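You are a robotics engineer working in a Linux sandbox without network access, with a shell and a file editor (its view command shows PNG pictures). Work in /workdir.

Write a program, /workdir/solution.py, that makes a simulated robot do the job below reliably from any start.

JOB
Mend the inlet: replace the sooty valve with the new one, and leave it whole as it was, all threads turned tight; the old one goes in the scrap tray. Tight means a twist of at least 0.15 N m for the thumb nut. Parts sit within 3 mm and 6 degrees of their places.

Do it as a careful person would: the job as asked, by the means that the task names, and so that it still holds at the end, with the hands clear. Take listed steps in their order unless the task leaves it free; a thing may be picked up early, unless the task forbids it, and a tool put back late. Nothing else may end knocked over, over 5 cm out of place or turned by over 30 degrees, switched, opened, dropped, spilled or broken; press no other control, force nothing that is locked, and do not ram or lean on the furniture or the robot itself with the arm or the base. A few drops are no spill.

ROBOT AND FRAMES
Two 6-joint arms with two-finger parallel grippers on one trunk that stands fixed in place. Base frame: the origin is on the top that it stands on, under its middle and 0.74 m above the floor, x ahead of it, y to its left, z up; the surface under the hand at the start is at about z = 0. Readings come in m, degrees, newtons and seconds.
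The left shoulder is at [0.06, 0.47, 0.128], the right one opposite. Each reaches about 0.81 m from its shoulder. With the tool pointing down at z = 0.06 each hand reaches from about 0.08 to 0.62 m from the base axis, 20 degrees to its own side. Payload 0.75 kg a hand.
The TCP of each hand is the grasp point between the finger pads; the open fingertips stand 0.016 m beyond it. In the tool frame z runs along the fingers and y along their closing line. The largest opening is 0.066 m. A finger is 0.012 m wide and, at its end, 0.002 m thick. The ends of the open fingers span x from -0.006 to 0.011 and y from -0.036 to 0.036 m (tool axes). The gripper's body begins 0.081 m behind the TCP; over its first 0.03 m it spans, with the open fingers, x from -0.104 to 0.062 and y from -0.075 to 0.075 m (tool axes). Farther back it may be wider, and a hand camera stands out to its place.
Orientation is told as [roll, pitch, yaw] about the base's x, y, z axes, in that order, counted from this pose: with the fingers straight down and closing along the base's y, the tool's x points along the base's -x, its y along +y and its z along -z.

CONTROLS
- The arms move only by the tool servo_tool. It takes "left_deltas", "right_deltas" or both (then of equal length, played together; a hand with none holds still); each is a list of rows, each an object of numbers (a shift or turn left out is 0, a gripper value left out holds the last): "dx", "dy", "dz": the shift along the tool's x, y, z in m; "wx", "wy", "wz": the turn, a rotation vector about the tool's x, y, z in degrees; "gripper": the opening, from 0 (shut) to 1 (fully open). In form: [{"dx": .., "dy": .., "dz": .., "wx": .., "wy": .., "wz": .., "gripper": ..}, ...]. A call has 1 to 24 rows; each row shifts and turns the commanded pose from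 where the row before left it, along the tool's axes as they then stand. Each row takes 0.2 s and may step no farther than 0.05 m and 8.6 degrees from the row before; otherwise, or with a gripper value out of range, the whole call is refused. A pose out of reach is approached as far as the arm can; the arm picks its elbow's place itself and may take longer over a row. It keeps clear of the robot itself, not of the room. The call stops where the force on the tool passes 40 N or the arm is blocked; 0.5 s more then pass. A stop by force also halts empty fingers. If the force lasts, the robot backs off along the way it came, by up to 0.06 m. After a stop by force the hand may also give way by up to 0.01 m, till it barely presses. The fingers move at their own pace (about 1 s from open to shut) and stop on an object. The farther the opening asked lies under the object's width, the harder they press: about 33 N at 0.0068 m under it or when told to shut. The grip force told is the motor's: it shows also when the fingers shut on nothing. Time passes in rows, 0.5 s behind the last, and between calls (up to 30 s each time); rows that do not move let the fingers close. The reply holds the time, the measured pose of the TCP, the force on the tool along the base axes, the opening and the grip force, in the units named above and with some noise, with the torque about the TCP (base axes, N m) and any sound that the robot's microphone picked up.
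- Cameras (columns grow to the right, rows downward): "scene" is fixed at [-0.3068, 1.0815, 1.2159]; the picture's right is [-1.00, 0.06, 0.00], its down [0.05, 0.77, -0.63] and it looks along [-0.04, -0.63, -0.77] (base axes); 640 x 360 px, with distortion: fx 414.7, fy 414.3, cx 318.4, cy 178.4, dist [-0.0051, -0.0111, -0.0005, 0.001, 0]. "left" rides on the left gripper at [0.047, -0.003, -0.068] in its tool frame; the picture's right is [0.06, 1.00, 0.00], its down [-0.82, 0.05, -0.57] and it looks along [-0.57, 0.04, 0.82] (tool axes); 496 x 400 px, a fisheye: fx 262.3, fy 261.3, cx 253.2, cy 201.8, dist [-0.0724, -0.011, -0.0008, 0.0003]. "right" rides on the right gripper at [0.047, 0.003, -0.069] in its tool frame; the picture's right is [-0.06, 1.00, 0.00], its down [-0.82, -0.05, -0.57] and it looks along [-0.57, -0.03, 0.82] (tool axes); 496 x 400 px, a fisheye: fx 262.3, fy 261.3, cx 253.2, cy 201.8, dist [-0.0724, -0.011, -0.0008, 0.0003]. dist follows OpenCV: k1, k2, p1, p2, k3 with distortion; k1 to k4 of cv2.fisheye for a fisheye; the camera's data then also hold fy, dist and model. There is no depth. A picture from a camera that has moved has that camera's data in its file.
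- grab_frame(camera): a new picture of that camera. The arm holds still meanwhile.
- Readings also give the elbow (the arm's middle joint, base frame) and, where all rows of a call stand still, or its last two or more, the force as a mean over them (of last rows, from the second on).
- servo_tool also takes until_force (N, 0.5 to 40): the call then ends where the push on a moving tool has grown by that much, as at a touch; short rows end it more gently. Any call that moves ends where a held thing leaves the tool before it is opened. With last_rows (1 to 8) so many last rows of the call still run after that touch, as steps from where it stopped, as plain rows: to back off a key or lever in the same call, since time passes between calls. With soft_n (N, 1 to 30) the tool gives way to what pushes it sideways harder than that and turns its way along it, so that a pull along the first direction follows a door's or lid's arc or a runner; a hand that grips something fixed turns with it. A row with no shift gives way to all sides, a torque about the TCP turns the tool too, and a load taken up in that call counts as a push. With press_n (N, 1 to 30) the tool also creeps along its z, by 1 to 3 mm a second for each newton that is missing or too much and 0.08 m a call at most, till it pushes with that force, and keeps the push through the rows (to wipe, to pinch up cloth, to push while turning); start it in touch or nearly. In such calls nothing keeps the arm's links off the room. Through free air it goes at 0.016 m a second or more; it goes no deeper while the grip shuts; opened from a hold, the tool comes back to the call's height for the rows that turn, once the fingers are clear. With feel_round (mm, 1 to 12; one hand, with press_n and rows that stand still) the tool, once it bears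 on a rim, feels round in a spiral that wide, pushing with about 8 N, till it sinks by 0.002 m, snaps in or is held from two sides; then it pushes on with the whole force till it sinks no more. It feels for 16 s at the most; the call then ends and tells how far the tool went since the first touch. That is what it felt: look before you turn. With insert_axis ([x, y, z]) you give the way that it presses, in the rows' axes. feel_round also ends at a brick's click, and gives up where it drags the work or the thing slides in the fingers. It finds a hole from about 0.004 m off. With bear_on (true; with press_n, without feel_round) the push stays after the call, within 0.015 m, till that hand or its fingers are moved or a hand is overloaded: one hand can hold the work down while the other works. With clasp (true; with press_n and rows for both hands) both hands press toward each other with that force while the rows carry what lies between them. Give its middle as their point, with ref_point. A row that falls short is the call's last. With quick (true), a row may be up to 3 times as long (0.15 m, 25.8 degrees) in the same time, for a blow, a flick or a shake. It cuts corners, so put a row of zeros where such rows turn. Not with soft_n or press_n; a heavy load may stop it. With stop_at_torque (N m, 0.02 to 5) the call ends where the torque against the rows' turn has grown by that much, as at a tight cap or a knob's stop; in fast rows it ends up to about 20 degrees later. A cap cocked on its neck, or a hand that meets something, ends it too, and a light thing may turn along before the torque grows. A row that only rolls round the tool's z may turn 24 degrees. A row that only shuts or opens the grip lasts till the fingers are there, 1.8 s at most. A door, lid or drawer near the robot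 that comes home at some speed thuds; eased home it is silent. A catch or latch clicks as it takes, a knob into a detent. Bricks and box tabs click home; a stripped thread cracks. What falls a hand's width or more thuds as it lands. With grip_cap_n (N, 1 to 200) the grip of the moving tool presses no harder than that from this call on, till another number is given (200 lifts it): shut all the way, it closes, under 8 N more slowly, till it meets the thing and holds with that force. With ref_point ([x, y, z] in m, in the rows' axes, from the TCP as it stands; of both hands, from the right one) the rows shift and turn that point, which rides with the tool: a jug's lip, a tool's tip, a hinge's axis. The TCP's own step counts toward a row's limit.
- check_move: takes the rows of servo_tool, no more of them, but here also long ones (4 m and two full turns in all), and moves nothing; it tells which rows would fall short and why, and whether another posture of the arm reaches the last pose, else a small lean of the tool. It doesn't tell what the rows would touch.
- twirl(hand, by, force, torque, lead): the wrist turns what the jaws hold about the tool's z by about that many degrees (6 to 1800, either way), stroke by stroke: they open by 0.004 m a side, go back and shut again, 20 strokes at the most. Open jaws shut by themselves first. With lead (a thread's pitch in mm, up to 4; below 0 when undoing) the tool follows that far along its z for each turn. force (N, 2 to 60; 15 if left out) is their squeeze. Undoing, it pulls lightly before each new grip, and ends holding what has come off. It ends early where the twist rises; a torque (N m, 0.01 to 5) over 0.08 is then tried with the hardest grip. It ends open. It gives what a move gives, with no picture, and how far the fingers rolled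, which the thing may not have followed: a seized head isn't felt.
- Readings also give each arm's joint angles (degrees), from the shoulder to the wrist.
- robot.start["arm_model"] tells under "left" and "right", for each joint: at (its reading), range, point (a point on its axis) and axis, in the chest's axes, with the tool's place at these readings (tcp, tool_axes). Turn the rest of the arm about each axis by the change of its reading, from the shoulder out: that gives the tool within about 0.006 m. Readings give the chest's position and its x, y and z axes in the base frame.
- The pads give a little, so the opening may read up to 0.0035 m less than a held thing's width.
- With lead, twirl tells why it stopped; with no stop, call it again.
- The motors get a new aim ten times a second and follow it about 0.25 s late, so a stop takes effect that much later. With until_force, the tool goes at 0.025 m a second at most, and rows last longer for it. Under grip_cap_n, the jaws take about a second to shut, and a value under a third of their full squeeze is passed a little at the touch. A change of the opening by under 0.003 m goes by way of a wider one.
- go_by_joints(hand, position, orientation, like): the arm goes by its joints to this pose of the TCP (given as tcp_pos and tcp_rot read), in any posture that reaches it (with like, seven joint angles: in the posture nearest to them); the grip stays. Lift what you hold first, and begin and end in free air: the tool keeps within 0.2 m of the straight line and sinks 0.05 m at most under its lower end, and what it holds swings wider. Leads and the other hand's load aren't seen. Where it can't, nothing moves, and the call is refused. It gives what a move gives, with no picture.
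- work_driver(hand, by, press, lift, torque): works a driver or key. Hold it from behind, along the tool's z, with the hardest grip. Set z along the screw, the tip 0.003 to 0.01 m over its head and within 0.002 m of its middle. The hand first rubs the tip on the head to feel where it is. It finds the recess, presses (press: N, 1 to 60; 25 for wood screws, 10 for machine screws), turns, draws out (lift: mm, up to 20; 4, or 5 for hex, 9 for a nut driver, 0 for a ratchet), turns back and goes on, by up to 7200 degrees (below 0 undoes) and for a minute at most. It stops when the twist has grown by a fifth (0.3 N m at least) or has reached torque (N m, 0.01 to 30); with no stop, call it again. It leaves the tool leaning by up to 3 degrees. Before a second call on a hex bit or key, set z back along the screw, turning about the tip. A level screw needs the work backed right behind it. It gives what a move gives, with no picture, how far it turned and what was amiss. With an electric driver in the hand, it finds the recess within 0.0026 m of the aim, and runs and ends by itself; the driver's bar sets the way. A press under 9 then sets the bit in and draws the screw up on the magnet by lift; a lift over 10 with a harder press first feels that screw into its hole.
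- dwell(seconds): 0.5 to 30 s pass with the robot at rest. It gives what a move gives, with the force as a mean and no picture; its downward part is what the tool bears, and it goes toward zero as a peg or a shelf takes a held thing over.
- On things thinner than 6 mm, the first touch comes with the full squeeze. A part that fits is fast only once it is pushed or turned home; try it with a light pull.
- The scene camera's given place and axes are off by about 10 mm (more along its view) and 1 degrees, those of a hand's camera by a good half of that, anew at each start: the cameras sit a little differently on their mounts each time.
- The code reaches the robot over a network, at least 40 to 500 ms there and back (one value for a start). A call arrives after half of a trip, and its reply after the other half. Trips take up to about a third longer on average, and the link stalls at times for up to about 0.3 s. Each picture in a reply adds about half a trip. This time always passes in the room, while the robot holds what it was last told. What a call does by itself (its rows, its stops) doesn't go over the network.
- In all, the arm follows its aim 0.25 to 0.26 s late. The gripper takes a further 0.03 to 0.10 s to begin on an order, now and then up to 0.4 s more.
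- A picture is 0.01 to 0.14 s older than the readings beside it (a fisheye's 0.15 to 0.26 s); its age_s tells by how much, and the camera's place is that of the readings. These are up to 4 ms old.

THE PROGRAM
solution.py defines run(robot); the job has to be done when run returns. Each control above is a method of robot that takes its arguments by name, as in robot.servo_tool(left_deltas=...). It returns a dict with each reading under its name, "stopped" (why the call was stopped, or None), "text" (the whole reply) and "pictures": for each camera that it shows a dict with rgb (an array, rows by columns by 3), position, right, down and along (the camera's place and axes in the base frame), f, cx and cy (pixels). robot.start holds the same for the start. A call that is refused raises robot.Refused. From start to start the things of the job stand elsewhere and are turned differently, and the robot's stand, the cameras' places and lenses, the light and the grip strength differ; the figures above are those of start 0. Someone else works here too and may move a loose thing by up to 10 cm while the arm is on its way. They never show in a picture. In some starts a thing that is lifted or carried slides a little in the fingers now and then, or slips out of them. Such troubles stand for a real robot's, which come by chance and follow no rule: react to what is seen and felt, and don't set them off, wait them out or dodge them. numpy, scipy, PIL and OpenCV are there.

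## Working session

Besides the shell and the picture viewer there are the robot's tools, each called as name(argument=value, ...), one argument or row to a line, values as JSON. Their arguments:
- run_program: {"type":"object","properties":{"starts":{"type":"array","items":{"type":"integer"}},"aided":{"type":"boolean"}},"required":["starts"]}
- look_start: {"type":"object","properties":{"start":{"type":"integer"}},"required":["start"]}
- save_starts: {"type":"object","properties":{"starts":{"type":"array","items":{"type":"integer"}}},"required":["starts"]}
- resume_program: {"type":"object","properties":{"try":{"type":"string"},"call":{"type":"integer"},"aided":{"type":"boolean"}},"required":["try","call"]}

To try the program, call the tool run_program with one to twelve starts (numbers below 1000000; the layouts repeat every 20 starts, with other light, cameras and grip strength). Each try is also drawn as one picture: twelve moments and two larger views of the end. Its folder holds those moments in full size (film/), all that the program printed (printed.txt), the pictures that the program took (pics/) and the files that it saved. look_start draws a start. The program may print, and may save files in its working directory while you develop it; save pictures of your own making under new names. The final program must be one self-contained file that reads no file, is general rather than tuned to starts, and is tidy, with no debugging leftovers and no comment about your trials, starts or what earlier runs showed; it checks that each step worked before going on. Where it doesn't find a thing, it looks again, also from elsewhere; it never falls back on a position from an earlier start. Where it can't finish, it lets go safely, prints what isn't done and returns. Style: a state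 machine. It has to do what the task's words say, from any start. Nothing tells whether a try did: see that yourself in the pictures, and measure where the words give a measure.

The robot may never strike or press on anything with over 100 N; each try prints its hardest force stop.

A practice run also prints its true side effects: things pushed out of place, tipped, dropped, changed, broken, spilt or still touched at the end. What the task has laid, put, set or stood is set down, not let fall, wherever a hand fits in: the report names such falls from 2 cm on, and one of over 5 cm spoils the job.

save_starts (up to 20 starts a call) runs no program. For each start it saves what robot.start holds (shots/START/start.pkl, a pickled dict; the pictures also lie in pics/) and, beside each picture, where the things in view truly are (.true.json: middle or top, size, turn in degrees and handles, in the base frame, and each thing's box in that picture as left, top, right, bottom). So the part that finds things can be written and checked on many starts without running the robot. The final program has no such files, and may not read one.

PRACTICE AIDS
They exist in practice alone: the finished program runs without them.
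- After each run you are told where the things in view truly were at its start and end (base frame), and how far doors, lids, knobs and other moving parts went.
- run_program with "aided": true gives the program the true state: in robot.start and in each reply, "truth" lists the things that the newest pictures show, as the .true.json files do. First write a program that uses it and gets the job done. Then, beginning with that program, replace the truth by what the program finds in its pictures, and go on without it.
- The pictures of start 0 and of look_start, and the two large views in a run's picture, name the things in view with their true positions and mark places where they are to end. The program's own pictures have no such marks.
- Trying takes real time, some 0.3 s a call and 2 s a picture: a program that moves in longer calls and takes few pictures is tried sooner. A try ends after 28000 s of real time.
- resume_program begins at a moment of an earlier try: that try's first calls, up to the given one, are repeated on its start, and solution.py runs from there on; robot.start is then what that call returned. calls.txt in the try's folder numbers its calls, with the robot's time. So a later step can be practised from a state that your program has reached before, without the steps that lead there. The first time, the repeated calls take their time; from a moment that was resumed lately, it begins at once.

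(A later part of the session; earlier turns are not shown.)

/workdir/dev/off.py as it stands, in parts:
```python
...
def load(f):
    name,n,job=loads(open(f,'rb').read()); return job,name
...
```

View /workdir/tmp/m.png

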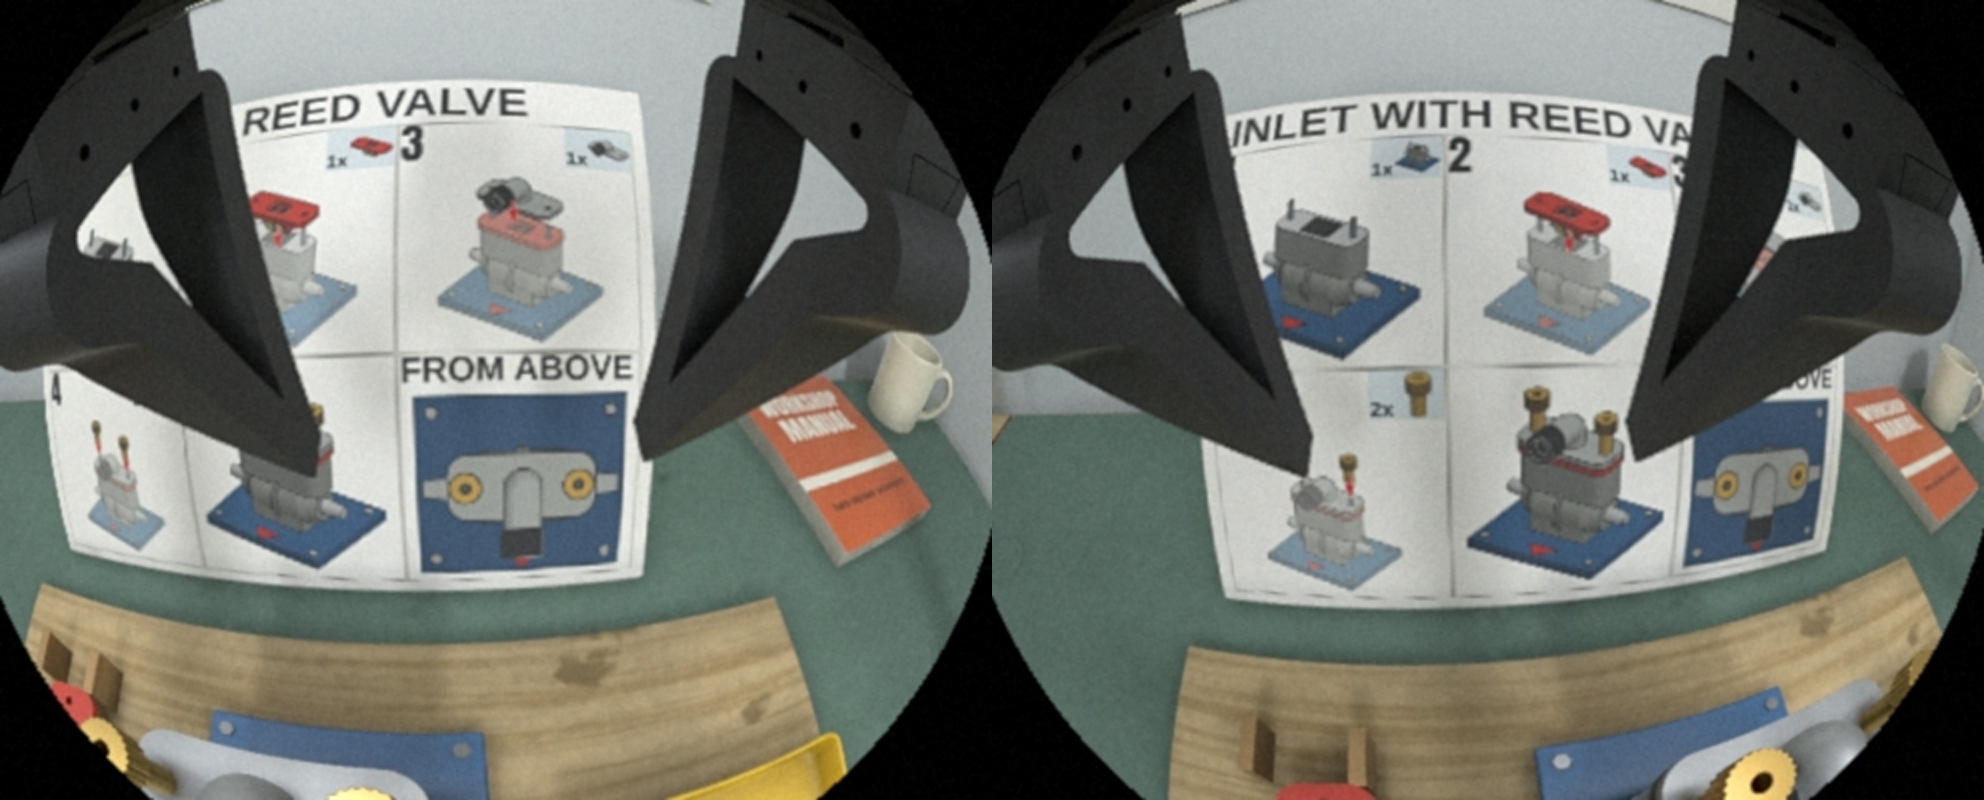

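run_program(
  starts=[53,54,55,56,57,58,59,60,61,62,63,64],
  aided=true,
)

```text
start 53: the program ran to its end; ended at 1325 s after 585 calls; force stops 0; side effects: none; picture: runs/023_start53/film.png
truly, at the start (base frame, m): new valve middle [0.154, 0.174, 0.012], turned 137.0 degrees; inlet manifold middle [0.295, 0.02, 0.13], turned -90.0 degrees; thumb nut middle [0.31, 0.058, 0.135], turned -90.0 degrees; thumb nut middle [0.31, -0.018, 0.135], turned -90.0 degrees; sooty valve middle [0.31, 0.02, 0.094], turned -90.0 degrees; scrap tray top [0.26, -0.155, 0.016], turned -90.0 degrees; inlet housing middle [0.31, 0.02, 0.07], turned -90.0 degrees; scrap tray middle [0.26, -0.155, 0.027], turned -90.0 degrees; reed valve board middle [0.31, 0.02, 0.021], turned -90.0 degrees; reed valve leaflet middle [0.545, 0.015, 0.133], turned -90.0 degrees
truly, at the end (base frame, m): new valve middle [0.311, 0.02, 0.094], turned 90.0 degrees; inlet manifold middle [0.296, 0.019, 0.13], turned -90.0 degrees; thumb nut middle [0.31, 0.057, 0.135], turned 84.0 degrees; thumb nut middle [0.31, -0.019, 0.135], turned -126.0 degrees; sooty valve middle [0.262, -0.153, 0.033], turned -90.0 degrees; scrap tray top [0.26, -0.155, 0.016], turned -90.0 degrees; workshop manual middle [0.555, -0.38, 0.009], turned -84.0 degrees; mug middle [0.6, -0.55, 0.048], turned -130.0 degrees; scrap tray middle [0.26, -0.155, 0.027], turned -90.0 degrees
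fit_valve: dropped the new valve
fit_manifold: dropped the manifold
recover: the right arm was stopped: stopped in row 6 (right hand): the held thing left the tool; the commanded pose is now the measured one
Done: the new valve is in, both nuts are tight and the sooty valve lies in the scrap tray.
calls 585 pics 101 cpu 148

start 54: the program ran to its end; ended at 1530 s after 590 calls; force stops 0; side effects: none; picture: runs/023_start54/film.png
truly, at the start (base frame, m): new valve middle [0.204, 0.168, 0.029], turned 119.0 degrees; inlet manifold middle [0.296, -0.03, 0.13], turned -90.0 degrees; thumb nut middle [0.31, 0.008, 0.135], turned -90.0 degrees; thumb nut middle [0.31, -0.068, 0.135], turned -90.0 degrees; sooty valve middle [0.31, -0.03, 0.094], turned -90.0 degrees; scrap tray top [0.26, -0.205, 0.016], turned -90.0 degrees; scrap tray middle [0.26, -0.205, 0.027], turned -90.0 degrees; inlet housing middle [0.31, -0.03, 0.07], turned -90.0 degrees; reed valve board middle [0.31, -0.03, 0.021], turned -90.0 degrees; reed valve leaflet middle [0.57, 0.095, 0.133], turned -90.0 degrees
truly, at the end (base frame, m): new valve middle [0.312, -0.029, 0.094], turned -90.0 degrees; inlet manifold middle [0.297, -0.029, 0.13], turned -90.0 degrees; thumb nut middle [0.311, 0.009, 0.135], turned 59.0 degrees; thumb nut middle [0.311, -0.067, 0.135], turned -118.0 degrees; sooty valve middle [0.262, -0.203, 0.033], turned -89.0 degrees; scrap tray top [0.261, -0.204, 0.016], turned -90.0 degrees; scrap tray middle [0.261, -0.204, 0.027], turned -90.0 degrees; workshop manual middle [0.555, -0.43, 0.009], turned -84.0 degrees; mug middle [0.6, -0.6, 0.048], turned -130.0 degrees
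fit_valve: dropped the new valve
Done: the new valve is in, both nuts are tight and the sooty valve lies in the scrap tray.
calls 590 pics 107 cpu 173

start 55: the program ran to its end; ended at 1274 s after 459 calls; force stops 0; side effects: none; picture: runs/023_start55/film.png
truly, at the start (base frame, m): new valve middle [0.223, 0.206, 0.024], turned -142.0 degrees; inlet manifold middle [0.245, -0.03, 0.13], turned -90.0 degrees; thumb nut middle [0.26, 0.008, 0.135], turned -90.0 degrees; thumb nut middle [0.26, -0.068, 0.135], turned -90.0 degrees; sooty valve middle [0.26, -0.03, 0.094], turned -90.0 degrees; scrap tray top [0.21, -0.205, 0.016], turned -90.0 degrees; inlet housing middle [0.26, -0.03, 0.07], turned -90.0 degrees; scrap tray middle [0.21, -0.205, 0.027], turned -90.0 degrees; reed valve board middle [0.26, -0.03, 0.021], turned -90.0 degrees; reed valve leaflet middle [0.507, 0.007, 0.133], turned -91.0 degrees
truly, at the end (base frame, m): new valve middle [0.261, -0.03, 0.095], turned 90.0 degrees; inlet manifold middle [0.246, -0.029, 0.13], turned -90.0 degrees; thumb nut middle [0.038, -0.094, 0.009], turned -23.0 degrees; thumb nut middle [0.331, -0.188, 0.03], turned -73.0 degrees; sooty valve middle [0.211, -0.205, 0.033], turned -90.0 degrees; scrap tray top [0.21, -0.205, 0.016], turned -90.0 degrees; workshop manual middle [0.505, -0.43, 0.009], turned -84.0 degrees; mug middle [0.55, -0.6, 0.048], turned -130.0 degrees; scrap tray middle [0.21, -0.205, 0.027], turned -90.0 degrees
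fit_valve: dropped the new valve
start_nut: the thumb nut is not where it was
start_nut: dropped the thumb nut
search: the thumb nut is nowhere to be seen
Not finished: the nuts have not both been tightened
calls 459 pics 100 cpu 221

start 56: the program ran to its end; ended at 1261 s after 504 calls; force stops 0; side effects: none; picture: runs/023_start56/film.png
truly, at the start (base frame, m): new valve middle [0.087, 0.05, 0.012], turned 100.0 degrees; inlet manifold middle [0.245, 0.02, 0.13], turned -90.0 degrees; thumb nut middle [0.26, 0.058, 0.135], turned -90.0 degrees; thumb nut middle [0.26, -0.018, 0.135], turned -90.0 degrees; sooty valve middle [0.26, 0.02, 0.094], turned -90.0 degrees; scrap tray top [0.21, -0.155, 0.016], turned -90.0 degrees; inlet housing middle [0.26, 0.02, 0.07], turned -90.0 degrees; scrap tray middle [0.21, -0.155, 0.027], turned -90.0 degrees; reed valve board middle [0.26, 0.02, 0.021], turned -90.0 degrees; reed valve leaflet middle [0.504, 0.045, 0.133], turned -91.0 degrees
truly, at the end (base frame, m): new valve middle [0.261, 0.02, 0.094], turned -90.0 degrees; inlet manifold middle [0.247, 0.02, 0.13], turned -90.0 degrees; thumb nut middle [0.261, 0.058, 0.135], turned 122.0 degrees; thumb nut middle [0.26, -0.018, 0.135], turned -106.0 degrees; sooty valve middle [0.212, -0.153, 0.033], turned -90.0 degrees; scrap tray top [0.211, -0.154, 0.016], turned -90.0 degrees; workshop manual middle [0.505, -0.38, 0.009], turned -84.0 degrees; mug middle [0.55, -0.55, 0.048], turned -130.0 degrees; scrap tray middle [0.211, -0.154, 0.027], turned -90.0 degrees
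fit_manifold: dropped the manifold
Done: the new valve is in, both nuts are tight and the sooty valve lies in the scrap tray.
calls 504 pics 84 cpu 96

start 57: the program ran to its end; ended at 1047 s after 488 calls; force stops 0; side effects: none; picture: runs/023_start57/film.png
truly, at the start (base frame, m): new valve middle [0.142, 0.086, 0.029], turned -85.0 degrees; inlet manifold middle [0.245, -0.03, 0.13], turned -90.0 degrees; thumb nut middle [0.26, 0.008, 0.135], turned -90.0 degrees; thumb nut middle [0.26, -0.068, 0.135], turned -90.0 degrees; sooty valve middle [0.26, -0.03, 0.094], turned -90.0 degrees; scrap tray top [0.21, -0.205, 0.016], turned -90.0 degrees; inlet housing middle [0.26, -0.03, 0.07], turned -90.0 degrees; scrap tray middle [0.21, -0.205, 0.027], turned -90.0 degrees; reed valve board middle [0.26, -0.03, 0.021], turned -90.0 degrees; reed valve leaflet middle [0.506, -0.061, 0.133], turned -92.0 degrees; workshop manual middle [0.505, -0.43, 0.009], turned -84.0 degrees
truly, at the end (base frame, m): new valve middle [0.26, -0.03, 0.094], turned -90.0 degrees; inlet manifold middle [0.246, -0.031, 0.13], turned -90.0 degrees; thumb nut middle [0.26, 0.008, 0.135], turned 118.0 degrees; thumb nut middle [0.26, -0.068, 0.135], turned 54.0 degrees; sooty valve middle [0.21, -0.204, 0.033], turned -90.0 degrees; scrap tray top [0.21, -0.205, 0.016], turned -90.0 degrees; workshop manual middle [0.505, -0.43, 0.009], turned -84.0 degrees; scrap tray middle [0.21, -0.205, 0.027], turned -90.0 degrees; mug middle [0.55, -0.6, 0.048], turned -130.0 degrees
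Done: the new valve is in, both nuts are tight and the sooty valve lies in the scrap tray.
calls 488 pics 80 cpu 82

start 58: the program ran to its end; ended at 1193 s after 401 calls; force stops 0; side effects: none; picture: runs/023_start58/film.png
truly, at the start (base frame, m): new valve middle [0.216, 0.131, 0.029], turned -177.0 degrees; inlet manifold middle [0.245, 0.02, 0.13], turned -90.0 degrees; thumb nut middle [0.26, 0.058, 0.135], turned -90.0 degrees; thumb nut middle [0.26, -0.018, 0.135], turned -90.0 degrees; sooty valve middle [0.26, 0.02, 0.094], turned -90.0 degrees; scrap tray top [0.21, -0.155, 0.016], turned -90.0 degrees; inlet housing middle [0.26, 0.02, 0.07], turned -90.0 degrees; scrap tray middle [0.21, -0.155, 0.027], turned -90.0 degrees; reed valve board middle [0.26, 0.02, 0.021], turned -90.0 degrees; reed valve leaflet middle [0.507, -0.008, 0.133], turned -89.0 degrees
truly, at the end (base frame, m): new valve middle [0.265, 0.019, 0.111], turned -90.0 degrees; inlet manifold middle [0.092, 0.28, 0.019], turned -72.0 degrees; thumb nut middle [0.258, 0.351, 0.018], turned 27.0 degrees; thumb nut middle [0.33, -0.138, 0.03], turned -77.0 degrees; sooty valve middle [0.213, -0.155, 0.033], turned -90.0 degrees; scrap tray top [0.21, -0.155, 0.016], turned -90.0 degrees; workshop manual middle [0.505, -0.38, 0.009], turned -84.0 degrees; mug middle [0.55, -0.55, 0.048], turned -130.0 degrees; scrap tray middle [0.21, -0.155, 0.027], turned -90.0 degrees
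lift_manifold: the left arm was stopped: stopped in row 20 (left hand): the held thing left the tool; the commanded pose is now the measured one
fit_valve: dropped the new valve
fit_valve: the new valve is not where it was
search: the new valve is nowhere to be seen
Not finished: the new valve is not fitted; the manifold is not on its seat; the nuts have not both been tightened
calls 401 pics 96 cpu 227

start 59: the program ran to its end; ended at 1202 s after 496 calls; force stops 0; side effects: none; picture: runs/023_start59/film.png
truly, at the start (base frame, m): new valve middle [0.135, 0.214, 0.021], turned -97.0 degrees; inlet manifold middle [0.245, 0.02, 0.13], turned -90.0 degrees; thumb nut middle [0.26, 0.058, 0.135], turned -90.0 degrees; thumb nut middle [0.26, -0.018, 0.135], turned -90.0 degrees; sooty valve middle [0.26, 0.02, 0.094], turned -90.0 degrees; scrap tray top [0.21, -0.155, 0.016], turned -90.0 degrees; inlet housing middle [0.26, 0.02, 0.07], turned -90.0 degrees; scrap tray middle [0.21, -0.155, 0.027], turned -90.0 degrees; reed valve board middle [0.26, 0.02, 0.021], turned -90.0 degrees; reed valve leaflet middle [0.513, 0.024, 0.133], turned -88.0 degrees
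truly, at the end (base frame, m): new valve middle [0.26, 0.02, 0.094], turned 90.0 degrees; inlet manifold middle [0.246, 0.02, 0.13], turned -90.0 degrees; thumb nut middle [0.261, 0.058, 0.135], turned 106.0 degrees; thumb nut middle [0.261, -0.018, 0.135], turned 146.0 degrees; sooty valve middle [0.209, -0.155, 0.033], turned -89.0 degrees; scrap tray top [0.209, -0.155, 0.016], turned -90.0 degrees; workshop manual middle [0.505, -0.38, 0.009], turned -84.0 degrees; mug middle [0.55, -0.55, 0.048], turned -130.0 degrees; scrap tray middle [0.209, -0.155, 0.027], turned -90.0 degrees
unscrew: the right arm was stopped: stopped in row 22 (right hand): the held thing left the tool; the commanded pose is now the measured one
Done: the new valve is in, both nuts are tight and the sooty valve lies in the scrap tray.
calls 496 pics 84 cpu 106

start 60: the program ran to its end; ended at 1065 s after 466 calls; force stops 0; side effects: none; picture: runs/023_start60/film.png
truly, at the start (base frame, m): new valve middle [0.248, 0.078, 0.03], turned -173.0 degrees; inlet manifold middle [0.246, -0.08, 0.13], turned -90.0 degrees; thumb nut middle [0.26, -0.042, 0.135], turned -90.0 degrees; thumb nut middle [0.26, -0.118, 0.135], turned -90.0 degrees; sooty valve middle [0.26, -0.08, 0.094], turned -90.0 degrees; scrap tray top [0.21, -0.255, 0.016], turned -90.0 degrees; scrap tray middle [0.21, -0.255, 0.027], turned -90.0 degrees; inlet housing middle [0.26, -0.08, 0.07], turned -90.0 degrees; reed valve board middle [0.26, -0.08, 0.021], turned -90.0 degrees; reed valve leaflet middle [0.517, -0.046, 0.133], turned -91.0 degrees
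truly, at the end (base frame, m): new valve middle [0.259, -0.081, 0.094], turned 89.0 degrees; inlet manifold middle [0.244, -0.08, 0.13], turned -91.0 degrees; thumb nut middle [0.26, -0.042, 0.135], turned 111.0 degrees; thumb nut middle [0.259, -0.118, 0.135], turned 19.0 degrees; sooty valve middle [0.211, -0.252, 0.033], turned -89.0 degrees; scrap tray top [0.211, -0.254, 0.016], turned -90.0 degrees; workshop manual middle [0.505, -0.48, 0.009], turned -84.0 degrees; scrap tray middle [0.211, -0.254, 0.027], turned -90.0 degrees; mug middle [0.55, -0.65, 0.048], turned -130.0 degrees
start_nut: dropped the thumb nut
Done: the new valve is in, both nuts are tight and the sooty valve lies in the scrap tray.
calls 466 pics 82 cpu 81

start 61: the program ran to its end; ended at 1366 s after 581 calls; force stops 0; side effects: none; picture: runs/023_start61/film.png
truly, at the start (base frame, m): new valve middle [0.205, 0.18, 0.024], turned -6.0 degrees; inlet manifold middle [0.195, 0.02, 0.13], turned -90.0 degrees; thumb nut middle [0.21, 0.058, 0.135], turned -90.0 degrees; thumb nut middle [0.21, -0.018, 0.135], turned -90.0 degrees; sooty valve middle [0.21, 0.02, 0.094], turned -90.0 degrees; scrap tray top [0.16, -0.155, 0.016], turned -90.0 degrees; inlet housing middle [0.21, 0.02, 0.07], turned -90.0 degrees; scrap tray middle [0.16, -0.155, 0.027], turned -90.0 degrees; reed valve leaflet middle [0.455, 0.086, 0.133], turned -87.0 degrees; reed valve board middle [0.21, 0.02, 0.021], turned -90.0 degrees; workshop manual middle [0.455, -0.38, 0.009], turned -84.0 degrees
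truly, at the end (base frame, m): new valve middle [0.21, 0.018, 0.094], turned -90.0 degrees; inlet manifold middle [0.195, 0.019, 0.13], turned -90.0 degrees; thumb nut middle [0.21, 0.057, 0.135], turned 119.0 degrees; thumb nut middle [0.21, -0.019, 0.135], turned 139.0 degrees; sooty valve middle [0.159, -0.157, 0.033], turned -89.0 degrees; scrap tray top [0.157, -0.159, 0.016], turned -90.0 degrees; workshop manual middle [0.455, -0.38, 0.009], turned -84.0 degrees; mug middle [0.5, -0.55, 0.048], turned -130.0 degrees; scrap tray middle [0.157, -0.159, 0.027], turned -90.0 degrees
fit_manifold: dropped the manifold
start_nut: dropped the thumb nut
Done: the new valve is in, both nuts are tight and the sooty valve lies in the scrap tray.
calls 581 pics 106 cpu 171

start 62: the program ran to its end; ended at 1798 s after 700 calls; force stops 0; side effects: none; picture: runs/023_start62/film.png
truly, at the start (base frame, m): new valve middle [0.082, 0.172, 0.021], turned 110.0 degrees; inlet manifold middle [0.195, -0.03, 0.13], turned -90.0 degrees; thumb nut middle [0.21, 0.008, 0.135], turned -90.0 degrees; thumb nut middle [0.21, -0.068, 0.135], turned -90.0 degrees; sooty valve middle [0.21, -0.03, 0.094], turned -90.0 degrees; scrap tray top [0.16, -0.205, 0.016], turned -90.0 degrees; inlet housing middle [0.21, -0.03, 0.07], turned -90.0 degrees; reed valve leaflet middle [0.452, -0.079, 0.133], turned -89.0 degrees; scrap tray middle [0.16, -0.205, 0.027], turned -90.0 degrees; reed valve board middle [0.21, -0.03, 0.021], turned -90.0 degrees; workshop manual middle [0.455, -0.43, 0.009], turned -84.0 degrees
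truly, at the end (base frame, m): new valve middle [0.211, -0.031, 0.094], turned -90.0 degrees; inlet manifold middle [0.196, -0.031, 0.13], turned -91.0 degrees; thumb nut middle [0.21, 0.007, 0.135], turned 168.0 degrees; thumb nut middle [0.046, -0.267, 0.018], turned -21.0 degrees; sooty valve middle [0.162, -0.204, 0.033], turned -90.0 degrees; scrap tray top [0.16, -0.205, 0.016], turned -90.0 degrees; workshop manual middle [0.455, -0.43, 0.009], turned -84.0 degrees; mug middle [0.5, -0.6, 0.048], turned -130.0 degrees; scrap tray middle [0.16, -0.205, 0.027], turned -90.0 degrees
fit_valve: the new valve is not where it was
fit_valve: dropped the new valve
start_nut: the thumb nut is not where it was
start_nut: dropped the thumb nut
Not finished: the nuts have not both been tightened
calls 700 pics 144 cpu 391

start 63: the program ran to its end; ended at 1335 s after 539 calls; force stops 0; side effects: none; picture: runs/023_start63/film.png
truly, at the start (base frame, m): new valve middle [0.215, 0.238, 0.024], turned 43.0 degrees; inlet manifold middle [0.295, 0.02, 0.13], turned -90.0 degrees; thumb nut middle [0.31, 0.058, 0.135], turned -90.0 degrees; thumb nut middle [0.31, -0.018, 0.135], turned -90.0 degrees; sooty valve middle [0.31, 0.02, 0.094], turned -90.0 degrees; scrap tray top [0.26, -0.155, 0.016], turned -90.0 degrees; inlet housing middle [0.31, 0.02, 0.07], turned -90.0 degrees; scrap tray middle [0.26, -0.155, 0.027], turned -90.0 degrees; reed valve board middle [0.31, 0.02, 0.021], turned -90.0 degrees; reed valve leaflet middle [0.567, 0.043, 0.133], turned -91.0 degrees
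truly, at the end (base frame, m): new valve middle [0.311, 0.02, 0.094], turned -90.0 degrees; inlet manifold middle [0.296, 0.021, 0.13], turned -90.0 degrees; thumb nut middle [0.31, 0.058, 0.135], turned 109.0 degrees; thumb nut middle [0.31, -0.018, 0.135], turned 3.0 degrees; sooty valve middle [0.261, -0.153, 0.033], turned -90.0 degrees; scrap tray top [0.26, -0.155, 0.016], turned -90.0 degrees; workshop manual middle [0.555, -0.38, 0.009], turned -84.0 degrees; mug middle [0.6, -0.55, 0.048], turned -130.0 degrees; scrap tray middle [0.26, -0.155, 0.027], turned -90.0 degrees
unscrew: dropped the thumb nut
fit_manifold: dropped the manifold
Done: the new valve is in, both nuts are tight and the sooty valve lies in the scrap tray.
calls 539 pics 93 cpu 122

start 64: the program ran to its end; ended at 1188 s after 514 calls; force stops 0; side effects: none; picture: runs/023_start64/film.png
truly, at the start (base frame, m): new valve middle [0.342, 0.258, 0.024], turned 152.0 degrees; inlet manifold middle [0.295, 0.02, 0.13], turned -90.0 degrees; thumb nut middle [0.31, 0.058, 0.135], turned -90.0 degrees; thumb nut middle [0.31, -0.018, 0.135], turned -90.0 degrees; sooty valve middle [0.31, 0.02, 0.094], turned -90.0 degrees; scrap tray top [0.26, -0.155, 0.016], turned -90.0 degrees; scrap tray middle [0.26, -0.155, 0.027], turned -90.0 degrees; inlet housing middle [0.31, 0.02, 0.07], turned -90.0 degrees; reed valve board middle [0.31, 0.02, 0.021], turned -90.0 degrees; reed valve leaflet middle [0.551, 0.028, 0.133], turned -91.0 degrees
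truly, at the end (base frame, m): new valve middle [0.311, 0.022, 0.094], turned -90.0 degrees; inlet manifold middle [0.296, 0.022, 0.13], turned -90.0 degrees; thumb nut middle [0.311, 0.059, 0.135], turned 100.0 degrees; thumb nut middle [0.311, -0.017, 0.135], turned 50.0 degrees; sooty valve middle [0.262, -0.153, 0.033], turned -90.0 degrees; scrap tray top [0.261, -0.154, 0.016], turned -90.0 degrees; workshop manual middle [0.555, -0.38, 0.009], turned -84.0 degrees; mug middle [0.6, -0.55, 0.048], turned -130.0 degrees; scrap tray middle [0.261, -0.154, 0.027], turned -90.0 degrees
unscrew: dropped the thumb nut
fit_valve: dropped the new valve
fit_manifold: the manifold is not where it was
Done: the new valve is in, both nuts are tight and the sooty valve lies in the scrap tray.
calls 514 pics 91 cpu 119
```

```bash
cd /workdir
grep -h "recheck" runs/023_start5[3467]/notes.txt | cut -c1-80; cd dev; python3 t30.py >/dev/null; cd ..; for s in 55 58 62; do echo "=== $s"; grep -E "==|TROUBLE|DROP|found|plan|set down|lies|close" runs/023_start$s/notes.txt | awk -v s=$s '(s==55&&$1>300)||(s==58&&$1>220)||(s==62&&$1>480)' | grep -v "== search" | cut -c1-130; done
```

```text
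571 recheck [-58.5 -60.1] 0.21 [87.0, -126.0]
572 recheck [-57. -58.9] 0.23 [86.0, -126.0]
573 recheck [-55.5 -57.7] 0.25 [86.0, -126.0]
574 recheck [-54. -55.9] 0.28 [85.0, -126.0]
575 recheck [-52.5 -54.4] 0.22 [85.0, -126.0]
576 recheck [-51. -53.] 0.23 [84.0, -126.0]
577 recheck [-49.5 -51.2] 0.2 [84.0, -126.0]
578 recheck [-48. -49.4] 0.18 [84.0, -126.0]
581 recheck [-58.1 -59.4] 0.15 [61.0, -118.0]
582 recheck [-56.6 -58.7] 0.27 [60.0, -118.0]
583 recheck [-55.1 -57.3] 0.35 [59.0, -118.0]
490 recheck [-58.2 -59.1] 0.16 [124.0, -105.0]
491 recheck [-56.7 -57.9] 0.14 [124.0, -105.0]
492 recheck [-55.2 -56.3] 0.13 [124.0, -105.0]
493 recheck [-53.7 -54.6] 0.12 [124.0, -105.0]
494 recheck [-52.2 -53.8] 0.16 [124.0, -105.0]
495 recheck [-50.7 -52.2] 0.19 [123.0, -105.0]
496 recheck [-49.2 -51.1] 0.21 [123.0, -106.0]
497 recheck [-47.7 -49.7] 0.27 [122.0, -106.0]
474 recheck [-58.3 -59.7] 0.17 [120.0, 54.0]
475 recheck [-56.8 -57.9] 0.15 [119.0, 54.0]
476 recheck [-55.3 -56.6] 0.16 [119.0, 54.0]
477 recheck [-53.8 -55.1] 0.11 [119.0, 54.0]
478 recheck [-52.3 -53.7] 0.17 [119.0, 54.0]
479 recheck [-50.8 -51.9] 0.18 [119.0, 54.0]
480 recheck [-49.3 -50.8] 0.15 [119.0, 54.0]
481 recheck [-47.8 -49.3] 0.24 [119.0, 54.0]
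=== 55
306 close 0.012 0.012
318 close 0.02 0.022
325 DROP thumb nut [-105. -3. 242.]
327 TROUBLE dropped the thumb nut
327 == recover
332 == survey
343 found thumb nut False [-116.5 -22.3 239.1 4.5 97.1 95.9]
346 found thumb nut False [-116.5 -22.3 239.1 4.5 97.1 95.9]
348 found thumb nut False [-116.5 -22.3 239.1 4.5 97.1 95.9]
351 found thumb nut False [-116.5 -22.3 239.1 4.5 97.1 95.9]
353 found thumb nut False [-116.5 -22.3 239.1 4.5 97.1 95.9]
357 found thumb nut False [-116.5 -22.3 239.1 4.5 97.1 95.9]
361 found thumb nut False [-116.5 -22.3 239.1 4.5 97.1 95.9]
363 found thumb nut False [-116.5 -22.3 239.1 4.5 97.1 95.9]
366 found thumb nut False [-116.5 -22.3 239.1 4.5 97.1 95.9]
370 found thumb nut False [-116.5 -22.3 239.1 4.5 97.1 95.9]
375 found thumb nut False [-116.5 -22.3 239.1 4.5 97.1 95.9]
380 found thumb nut False [-116.5 -22.3 239.1 4.5 97.1 95.9]
385 found thumb nut False [-116.5 -22.3 239.1 4.5 97.1 95.9]
389 found thumb nut False [-116.5 -22.3 239.1 4.5 97.1 95.9]
392 found thumb nut False [-116.5 -22.3 239.1 4.5 97.1 95.9]
396 found thumb nut False [-116.5 -22.3 239.1 4.5 97.1 95.9]
401 found thumb nut False [-116.5 -22.3 239.1 4.5 97.1 95.9]
403 found thumb nut False [-116.5 -22.3 239.1 4.5 97.1 95.9]
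406 found thumb nut False [-116.5 -22.3 239.1 4.5 97.1 95.9]
409 found thumb nut False [-116.5 -22.3 239.1 4.5 97.1 95.9]
413 found thumb nut False [-116.5 -22.3 239.1 4.5 97.1 95.9]
418 found thumb nut False [-116.5 -22.3 239.1 4.5 97.1 95.9]
423 found thumb nut False [-116.5 -22.3 239.1 4.5 97.1 95.9]
428 found thumb nut False [-116.5 -22.3 239.1 4.5 97.1 95.9]
433 found thumb nut False [-116.5 -22.3 239.1 4.5 97.1 95.9]
437 found thumb nut False [-116.5 -22.3 239.1 4.5 97.1 95.9]
440 found thumb nut False [-116.5 -22.3 239.1 4.5 97.1 95.9]
444 found thumb nut False [-116.5 -22.3 239.1 4.5 97.1 95.9]
449 found thumb nut False [-116.5 -22.3 239.1 4.5 97.1 95.9]
454 found thumb nut False [-116.5 -22.3 239.1 4.5 97.1 95.9]
454 == give_up
=== 58
224 found new valve False [6.9 3.2 146.7 -0.6 -0.6 0.5]
226 found new valve True [28.9 -25.5 50. -3.1 -18.9 -1.]
226 == fit_valve
226 plan new valve right g34 [36. -26. 44.] left g57 [-21. 118. 128.] to [0. 0. 104.] cpu 9.8
230 TROUBLE the new valve is not where it was
230 == recover
235 == survey
248 found new valve False [28.9 -25.5 50. -3.1 -18.9 -1.]
252 found new valve False [28.9 -25.5 50. -3.1 -18.9 -1.]
255 found new valve False [28.9 -25.5 50. -3.1 -18.9 -1.]
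258 found new valve False [28.9 -25.5 50. -3.1 -18.9 -1.]
261 found new valve False [28.9 -25.5 50. -3.1 -18.9 -1.]
265 found new valve False [28.9 -25.5 50. -3.1 -18.9 -1.]
269 found new valve False [28.9 -25.5 50. -3.1 -18.9 -1.]
272 found new valve False [28.9 -25.5 50. -3.1 -18.9 -1.]
274 found new valve False [28.9 -25.5 50. -3.1 -18.9 -1.]
276 found new valve False [28.9 -25.5 50. -3.1 -18.9 -1.]
280 found new valve False [28.9 -25.5 50. -3.1 -18.9 -1.]
282 found new valve False [28.9 -25.5 50. -3.1 -18.9 -1.]
285 found new valve False [28.9 -25.5 50. -3.1 -18.9 -1.]
288 found new valve False [28.9 -25.5 50. -3.1 -18.9 -1.]
292 found new valve False [28.9 -25.5 50. -3.1 -18.9 -1.]
296 found new valve False [28.9 -25.5 50. -3.1 -18.9 -1.]
298 found new valve False [28.9 -25.5 50. -3.1 -18.9 -1.]
301 found new valve False [28.9 -25.5 50. -3.1 -18.9 -1.]
305 found new valve False [28.9 -25.5 50. -3.1 -18.9 -1.]
307 found new valve False [28.9 -25.5 50. -3.1 -18.9 -1.]
310 found new valve False [28.9 -25.5 50. -3.1 -18.9 -1.]
313 found new valve False [28.9 -25.5 50. -3.1 -18.9 -1.]
315 found new valve False [28.9 -25.5 50. -3.1 -18.9 -1.]
318 found new valve False [28.9 -25.5 50. -3.1 -18.9 -1.]
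320 found new valve False [28.9 -25.5 50. -3.1 -18.9 -1.]
324 found new valve False [28.9 -25.5 50. -3.1 -18.9 -1.]
327 found new valve False [28.9 -25.5 50. -3.1 -18.9 -1.]
330 found new valve False [28.9 -25.5 50. -3.1 -18.9 -1.]
334 found new valve False [28.9 -25.5 50. -3.1 -18.9 -1.]
339 found new valve False [28.9 -25.5 50. -3.1 -18.9 -1.]
342 found new valve False [28.9 -25.5 50. -3.1 -18.9 -1.]
345 found new valve False [28.9 -25.5 50. -3.1 -18.9 -1.]
347 found new valve False [28.9 -25.5 50. -3.1 -18.9 -1.]
351 found new valve False [28.9 -25.5 50. -3.1 -18.9 -1.]
353 found new valve False [28.9 -25.5 50. -3.1 -18.9 -1.]
356 found new valve False [28.9 -25.5 50. -3.1 -18.9 -1.]
358 found new valve False [28.9 -25.5 50. -3.1 -18.9 -1.]
361 found new valve False [28.9 -25.5 50. -3.1 -18.9 -1.]
364 found new valve False [28.9 -25.5 50. -3.1 -18.9 -1.]
368 found new valve False [28.9 -25.5 50. -3.1 -18.9 -1.]
371 found new valve False [28.9 -25.5 50. -3.1 -18.9 -1.]
374 found new valve False [28.9 -25.5 50. -3.1 -18.9 -1.]
378 found new valve False [28.9 -25.5 50. -3.1 -18.9 -1.]
381 found new valve False [28.9 -25.5 50. -3.1 -18.9 -1.]
384 found new valve False [28.9 -25.5 50. -3.1 -18.9 -1.]
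389 found new valve False [28.9 -25.5 50. -3.1 -18.9 -1.]
395 found new valve False [28.9 -25.5 50. -3.1 -18.9 -1.]
395 == give_up
=== 62
481 close 0.0192 0.022
489 DROP thumb nut [1. -37. 155.]
491 TROUBLE dropped the thumb nut
491 == recover
497 == survey
508 found thumb nut False [0.7 -37.7 133.1 -0.3 1.4 160.2]
511 found thumb nut False [0.7 -37.7 133.1 -0.3 1.4 160.2]
513 found thumb nut True [80.4 -148.8 49.2 124.8 128.5 -0.2]
513 == start_nut
513 plan thumb nut none at [80.4 -148.8 49.2 124.8 128.5 -0.2] cpu 0.5
513 == rearrange
513 plan thumb nut none at [0. -330. 36. -144. 108. 0.] cpu 0.3
513 plan thumb nut none at [70. -330. 36. -174.4 44.7 0.] cpu 0.4
513 plan thumb nut none at [70. -200. 48. -154.9 -91.7 0.] cpu 0.5
513 plan thumb nut none at [70. -200. 48. -108. -144. 0.] cpu 0.4
513 plan thumb nut none at [0. -330. 36. -108. -144. 0.] cpu 0.4
513 plan thumb nut none at [70. -330. 36. 44.7 174.4 0.] cpu 0.4
513 plan thumb nut none at [70. -330. 36. -144. 108. 0.] cpu 0.3
513 plan thumb nut none at [0. -330. 36. -174.4 44.7 0.] cpu 0.4
513 plan thumb nut none at [70. -200. 48. -25.5 178.2 0.] cpu 0.4
513 plan thumb nut none at [-165. -240. 36. 44.7 174.4 0.] cpu 0.4
513 plan thumb nut right g194 [80. -149. 49.] to [-0. -330. 36.] cpu 0.9
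518 close 0.0123 0.012
528 set down thumb nut [2. 1.2 2.9 0.2 -0.4 -0.2]
531 lies thumb nut [2.4 1.8 0.6 -1.2 0.2 -0.9]
531 == start_nut
531 plan thumb nut none at [2.4 -328.2 36.6 141.8 109.6 -1.4] cpu 0.3
531 == rearrange
531 plan thumb nut none at [70. -330. 36. -91.7 154.9 0.] cpu 0.4
531 plan thumb nut none at [70. -330. 36. -108. -144. 0.] cpu 0.3
531 plan thumb nut none at [70. -330. 36. -25.5 178.2 0.] cpu 0.3
531 plan thumb nut none at [-165. -280. 36. -108. -144. 0.] cpu 0.3
531 plan thumb nut none at [-165. -240. 36. -178.2 -25.5 0.] cpu 0.4
531 plan thumb nut none at [-165. -200. 36. -108. -144. 0.] cpu 0.4
531 plan thumb nut none at [70. -160. 48. -25.5 178.2 0.] cpu 0.5
531 plan thumb nut none at [-165. -280. 36. -91.7 154.9 0.] cpu 0.3
531 plan thumb nut none at [70. -200. 48. 44.7 174.4 0.] cpu 0.5
531 plan thumb nut none at [-165. -160. 36. -174.4 44.7 0.] cpu 0.5
531 plan thumb nut right g194 [2. -328. 37.] to [70. -330. 36.] cpu 0.8
536 close 0.0123 0.012
547 set down thumb nut [1.3 0.1 1.6 0.2 -0.3 -0.3]
550 lies thumb nut [1.5 0. 0.7 -0.5 0.4 -1.1]
550 == start_nut
550 plan thumb nut none at [71.5 -330. 36.7 155.6 90.1 -0.9] cpu 0.4
550 == rearrange
550 plan thumb nut none at [0. -330. 36. -108. -144. 0.] cpu 0.4
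550 plan thumb nut none at [70. -200. 48. 44.7 174.4 0.] cpu 0.5
550 plan thumb nut none at [0. -330. 36. 44.7 174.4 0.] cpu 0.4
550 plan thumb nut none at [0. -330. 36. -174.4 44.7 0.] cpu 0.4
550 plan thumb nut none at [70. -200. 48. -174.4 44.7 0.] cpu 0.5
550 plan thumb nut none at [0. -330. 36. -144. 108. 0.] cpu 0.3
550 plan thumb nut none at [-165. -280. 36. -25.5 178.2 0.] cpu 0.5
550 plan thumb nut none at [-165. -200. 36. -144. 108. 0.] cpu 0.7
550 plan thumb nut none at [-165. -200. 36. -91.7 154.9 0.] cpu 0.7
550 plan thumb nut none at [-165. -280. 36. -178.2 -25.5 0.] cpu 0.4
550 plan thumb nut right g194 [71. -330. 37.] to [0. -330. 36.] cpu 1.2
559 close 0.0123 0.012
567 set down thumb nut [1.7 1.3 2.4 0. -0.5 -0.4]
570 lies thumb nut [2.3 1.3 0.6 -0.7 0.1 0.6]
570 == start_nut
570 plan thumb nut none at [2.3 -328.7 36.6 140.6 111.5 -0.8] cpu 0.6
570 == rearrange
570 plan thumb nut none at [70. -200. 48. -25.5 178.2 0.] cpu 0.8
570 plan thumb nut none at [70. -160. 48. -108. -144. 0.] cpu 0.9
570 plan thumb nut none at [-165. -280. 36. -144. 108. 0.] cpu 0.5
570 plan thumb nut none at [70. -330. 36. -178.2 -25.5 0.] cpu 0.6
570 plan thumb nut none at [70. -160. 48. -144. 108. 0.] cpu 0.8
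570 plan thumb nut none at [70. -200. 48. -108. -144. 0.] cpu 0.6
570 plan thumb nut none at [70. -330. 36. -91.7 154.9 0.] cpu 0.6
570 plan thumb nut none at [-165. -280. 36. -154.9 -91.7 0.] cpu 0.5
570 plan thumb nut none at [-165. -240. 36. -154.9 -91.7 0.] cpu 0.6
570 plan thumb nut none at [70. -330. 36. -108. -144. 0.] cpu 0.5
570 plan thumb nut right g185 [2. -329. 37.] to [70. -200. 48.] cpu 1.3
575 close 0.0119 0.012
583 set down thumb nut [-0.2 0. 3.3 0.3 -0.1 0.3]
586 lies thumb nut [1.8 -0.3 0.2 0.7 1. 0.1]
586 == start_nut
586 plan thumb nut none at [71.8 -200.3 48.2 -66.5 -166. -0.4] cpu 0.5
586 == rearrange
586 plan thumb nut none at [70. -330. 36. -25.5 178.2 0.] cpu 0.5
586 plan thumb nut none at [70. -160. 48. -154.9 -91.7 0.] cpu 0.6
586 plan thumb nut none at [0. -330. 36. -144. 108. 0.] cpu 0.4
586 plan thumb nut none at [0. -330. 36. -178.2 -25.5 0.] cpu 0.5
586 plan thumb nut none at [0. -330. 36. -25.5 178.2 0.] cpu 0.4
586 plan thumb nut none at [70. -160. 48. 44.7 174.4 0.] cpu 0.5
586 plan thumb nut none at [-165. -280. 36. 44.7 174.4 0.] cpu 0.3
586 plan thumb nut none at [70. -330. 36. -144. 108. 0.] cpu 0.4
586 plan thumb nut none at [-165. -200. 36. -154.9 -91.7 0.] cpu 0.5
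586 plan thumb nut none at [-165. -280. 36. -174.4 44.7 0.] cpu 0.5
586 plan thumb nut right g198 [72. -200. 48.] to [70. -330. 36.] cpu 1.4
591 close 0.0119 0.012
600 set down thumb nut [2.1 1. 1.1 0.4 -0.5 -0.2]
603 lies thumb nut [1.5 0.6 0.5 -0.7 0.1 -1.]
603 == start_nut
603 plan thumb nut none at [71.5 -329.4 36.5 68.5 166.3 -1.1] cpu 0.4
603 == rearrange
603 plan thumb nut none at [0. -330. 36. 44.7 174.4 0.] cpu 0.4
603 plan thumb nut none at [70. -160. 48. -154.9 -91.7 0.] cpu 0.5
603 plan thumb nut none at [70. -200. 48. -174.4 44.7 0.] cpu 0.6
603 plan thumb nut none at [-165. -240. 36. 44.7 174.4 0.] cpu 0.4
603 plan thumb nut none at [-165. -280. 36. -174.4 44.7 0.] cpu 0.6
603 plan thumb nut none at [70. -160. 48. -144. 108. 0.] cpu 0.7
603 plan thumb nut none at [0. -330. 36. -174.4 44.7 0.] cpu 0.4
603 plan thumb nut none at [-165. -280. 36. 44.7 174.4 0.] cpu 0.3
603 plan thumb nut none at [70. -200. 48. -178.2 -25.5 0.] cpu 0.6
603 plan thumb nut none at [-165. -160. 36. -144. 108. 0.] cpu 0.8
603 plan thumb nut right g198 [71. -329. 36.] to [-0. -330. 36.] cpu 1.2
610 close 0.0115 0.012
619 set down thumb nut [1.9 2.4 -0.4 0.5 -0.2 0.2]
622 lies thumb nut [0.1 1. 0.4 -0.7 0.1 -1.5]
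622 == start_nut
622 plan thumb nut none at [0.1 -329. 36.4 90.2 155.5 -1.] cpu 0.5
622 == rearrange
622 plan thumb nut none at [70. -330. 36. -178.2 -25.5 0.] cpu 0.4
622 plan thumb nut none at [-165. -280. 36. -154.9 -91.7 0.] cpu 0.6
622 plan thumb nut none at [-165. -200. 36. -25.5 178.2 0.] cpu 0.8
622 plan thumb nut none at [-165. -200. 36. -108. -144. 0.] cpu 0.7
622 plan thumb nut none at [70. -160. 48. -108. -144. 0.] cpu 0.8
622 plan thumb nut none at [-165. -280. 36. -25.5 178.2 0.] cpu 0.5
622 plan thumb nut none at [-165. -280. 36. -174.4 44.7 0.] cpu 0.6
622 plan thumb nut none at [-165. -240. 36. -178.2 -25.5 0.] cpu 0.6
622 plan thumb nut none at [70. -200. 48. -25.5 178.2 0.] cpu 0.6
622 plan thumb nut none at [-165. -280. 36. -108. -144. 0.] cpu 0.5
622 plan thumb nut right g198 [0. -329. 36.] to [70. -330. 36.] cpu 1.2
627 close 0.0115 0.012
638 set down thumb nut [1.9 0.9 -0.3 0.5 -0.4 0.2]
641 lies thumb nut [2.9 2.2 0. -1. 0.4 -1.1]
641 == start_nut
641 plan thumb nut none at [72.9 -327.8 36. 68.6 166.4 -1.7] cpu 0.5
641 == rearrange
641 plan thumb nut none at [0. -330. 36. -154.9 -91.7 0.] cpu 0.6
641 plan thumb nut none at [70. -200. 48. -91.7 154.9 0.] cpu 0.8
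641 plan thumb nut none at [0. -330. 36. -174.4 44.7 0.] cpu 0.4
641 plan thumb nut none at [-165. -240. 36. -108. -144. 0.] cpu 0.5
641 plan thumb nut none at [-165. -200. 36. -178.2 -25.5 0.] cpu 0.6
641 plan thumb nut none at [-165. -200. 36. -25.5 178.2 0.] cpu 0.7
641 plan thumb nut none at [-165. -280. 36. -174.4 44.7 0.] cpu 0.4
641 plan thumb nut none at [70. -160. 48. -174.4 44.7 0.] cpu 0.8
641 plan thumb nut none at [-165. -240. 36. -25.5 178.2 0.] cpu 0.7
641 plan thumb nut none at [70. -200. 48. -154.9 -91.7 0.] cpu 0.6
641 plan thumb nut right g198 [73. -328. 36.] to [0. -330. 36.] cpu 1.6
647 close 0.0115 0.012
656 set down thumb nut [2.6 1.1 0. 0.3 -0.6 -0.2]
659 lies thumb nut [1.2 0.1 0.5 -0.5 0.2 -1.6]
659 == start_nut
659 plan thumb nut none at [1.2 -329.9 36.5 90.4 155.6 -0.8] cpu 0.4
659 == rearrange
659 plan thumb nut none at [-165. -200. 36. -178.2 -25.5 0.] cpu 0.6
659 plan thumb nut none at [70. -200. 48. -108. -144. 0.] cpu 0.5
659 plan thumb nut none at [-165. -280. 36. -91.7 154.9 0.] cpu 0.5
659 plan thumb nut none at [70. -160. 48. -174.4 44.7 0.] cpu 0.7
659 plan thumb nut none at [70. -160. 48. -25.5 178.2 0.] cpu 0.6
659 plan thumb nut none at [70. -200. 48. 44.7 174.4 0.] cpu 0.6
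659 plan thumb nut none at [70. -330. 36. 44.7 174.4 0.] cpu 0.6
659 plan thumb nut none at [70. -200. 48. -25.5 178.2 0.] cpu 0.5
659 plan thumb nut none at [-165. -280. 36. -108. -144. 0.] cpu 0.6
659 plan thumb nut none at [70. -330. 36. -25.5 178.2 0.] cpu 0.4
659 plan thumb nut right g187 [1. -330. 37.] to [-165. -200. 36.] cpu 1.5
667 close 0.0115 0.012
676 set down thumb nut [0. -0.1 3.4 -0.1 -0.2 0.1]
679 lies thumb nut [-0.3 0.7 0.2 -1.3 -0.6 -0.2]
679 == start_nut
679 plan thumb nut none at [-165.3 -199.3 36.2 -25.1 177.8 -2.1] cpu 0.5
679 == rearrange
679 plan thumb nut none at [-165. -240. 36. -91.7 154.9 0.] cpu 0.4
679 plan thumb nut none at [-165. -280. 36. -108. -144. 0.] cpu 0.3
679 plan thumb nut none at [-165. -280. 36. -91.7 154.9 0.] cpu 0.4
679 plan thumb nut none at [-165. -280. 36. -178.2 -25.5 0.] cpu 0.4
679 plan thumb nut none at [-165. -240. 36. -108. -144. 0.] cpu 0.4
679 plan thumb nut none at [-165. -240. 36. -25.5 178.2 0.] cpu 0.4
679 plan thumb nut none at [-165. -240. 36. -178.2 -25.5 0.] cpu 0.5
679 plan thumb nut none at [70. -160. 48. -144. 108. 0.] cpu 0.5
679 plan thumb nut none at [-165. -240. 36. 44.7 174.4 0.] cpu 0.4
679 plan thumb nut none at [70. -330. 36. -174.4 44.7 0.] cpu 0.4
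679 plan thumb nut right g187 [-165. -199. 36.] to [-165. -240. 36.] cpu 1.6
685 close 0.0115 0.012
693 set down thumb nut [0.6 0.9 3.6 0. -0.1 -0.1]
696 lies thumb nut [1. 1.3 0.9 -1.3 -1. 0.7]
696 == start_nut
696 plan thumb nut none at [-164. -238.7 36.9 -3.1 179. -2.] cpu 0.6
696 == give_up
```

```bash
cd /workdir; grep -E "^(20[5-9]|21[0-9]|22[0-9]|230) " runs/023_start58/notes.txt | grep -v look | cut -c1-130 | head -30; python3 dev/show.py 023_start58 224 226 230 248 252 255 -c 3 -s 1.2 -n; python3 - <<'E'
import pickle
L=pickle.load(open('/workdir/runs/023_start58/log.pkl','rb'))
print([t for c in L['calls'] if c[0]==224 for t in c[3]['truth'] if t['name'] in('new valve','inlet housing')])
E
```

```text
206 DROP new valve [8. 3. 141.]
208 TROUBLE dropped the new valve
208 == recover
213 == survey
222 == search
224 found new valve False [6.9 3.2 146.7 -0.6 -0.6 0.5]
224 == search
226 fit new valve 20/25 moved [1.2 -0.1 3.1 -2.8 6.1 -1.7] tilt 19
226 fit new valve 20/31 moved [0.1 1.6 0. -0.3 0.5 -0.1] tilt 161
226 found new valve True [28.9 -25.5 50. -3.1 -18.9 -1.]
226 == fit_valve
226 plan new valve right g34 [36. -26. 44.] left g57 [-21. 118. 128.] to [0. 0. 104.] cpu 9.8
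230 fit new valve 0/73 moved [0. 0. 0. 0. 0. 0.] tilt 19
230 TROUBLE the new valve is not where it was
230 == recover
[{'name': 'new valve', 'centre': [0.265, 0.019, 0.111], 'size': [0.1, 0.046, 0.033], 'yaw': -90.0, 'tilt': 43, 'foot_top_z': [0.083, 0.139]}, {'name': 'inlet housing', 'centre': [0.26, 0.02, 0.07], 'size': [0.14, 0.124, 0.115], 'yaw': -90.0, 'tilt': 0, 'foot_top_z': [0.012, 0.127]}]
```

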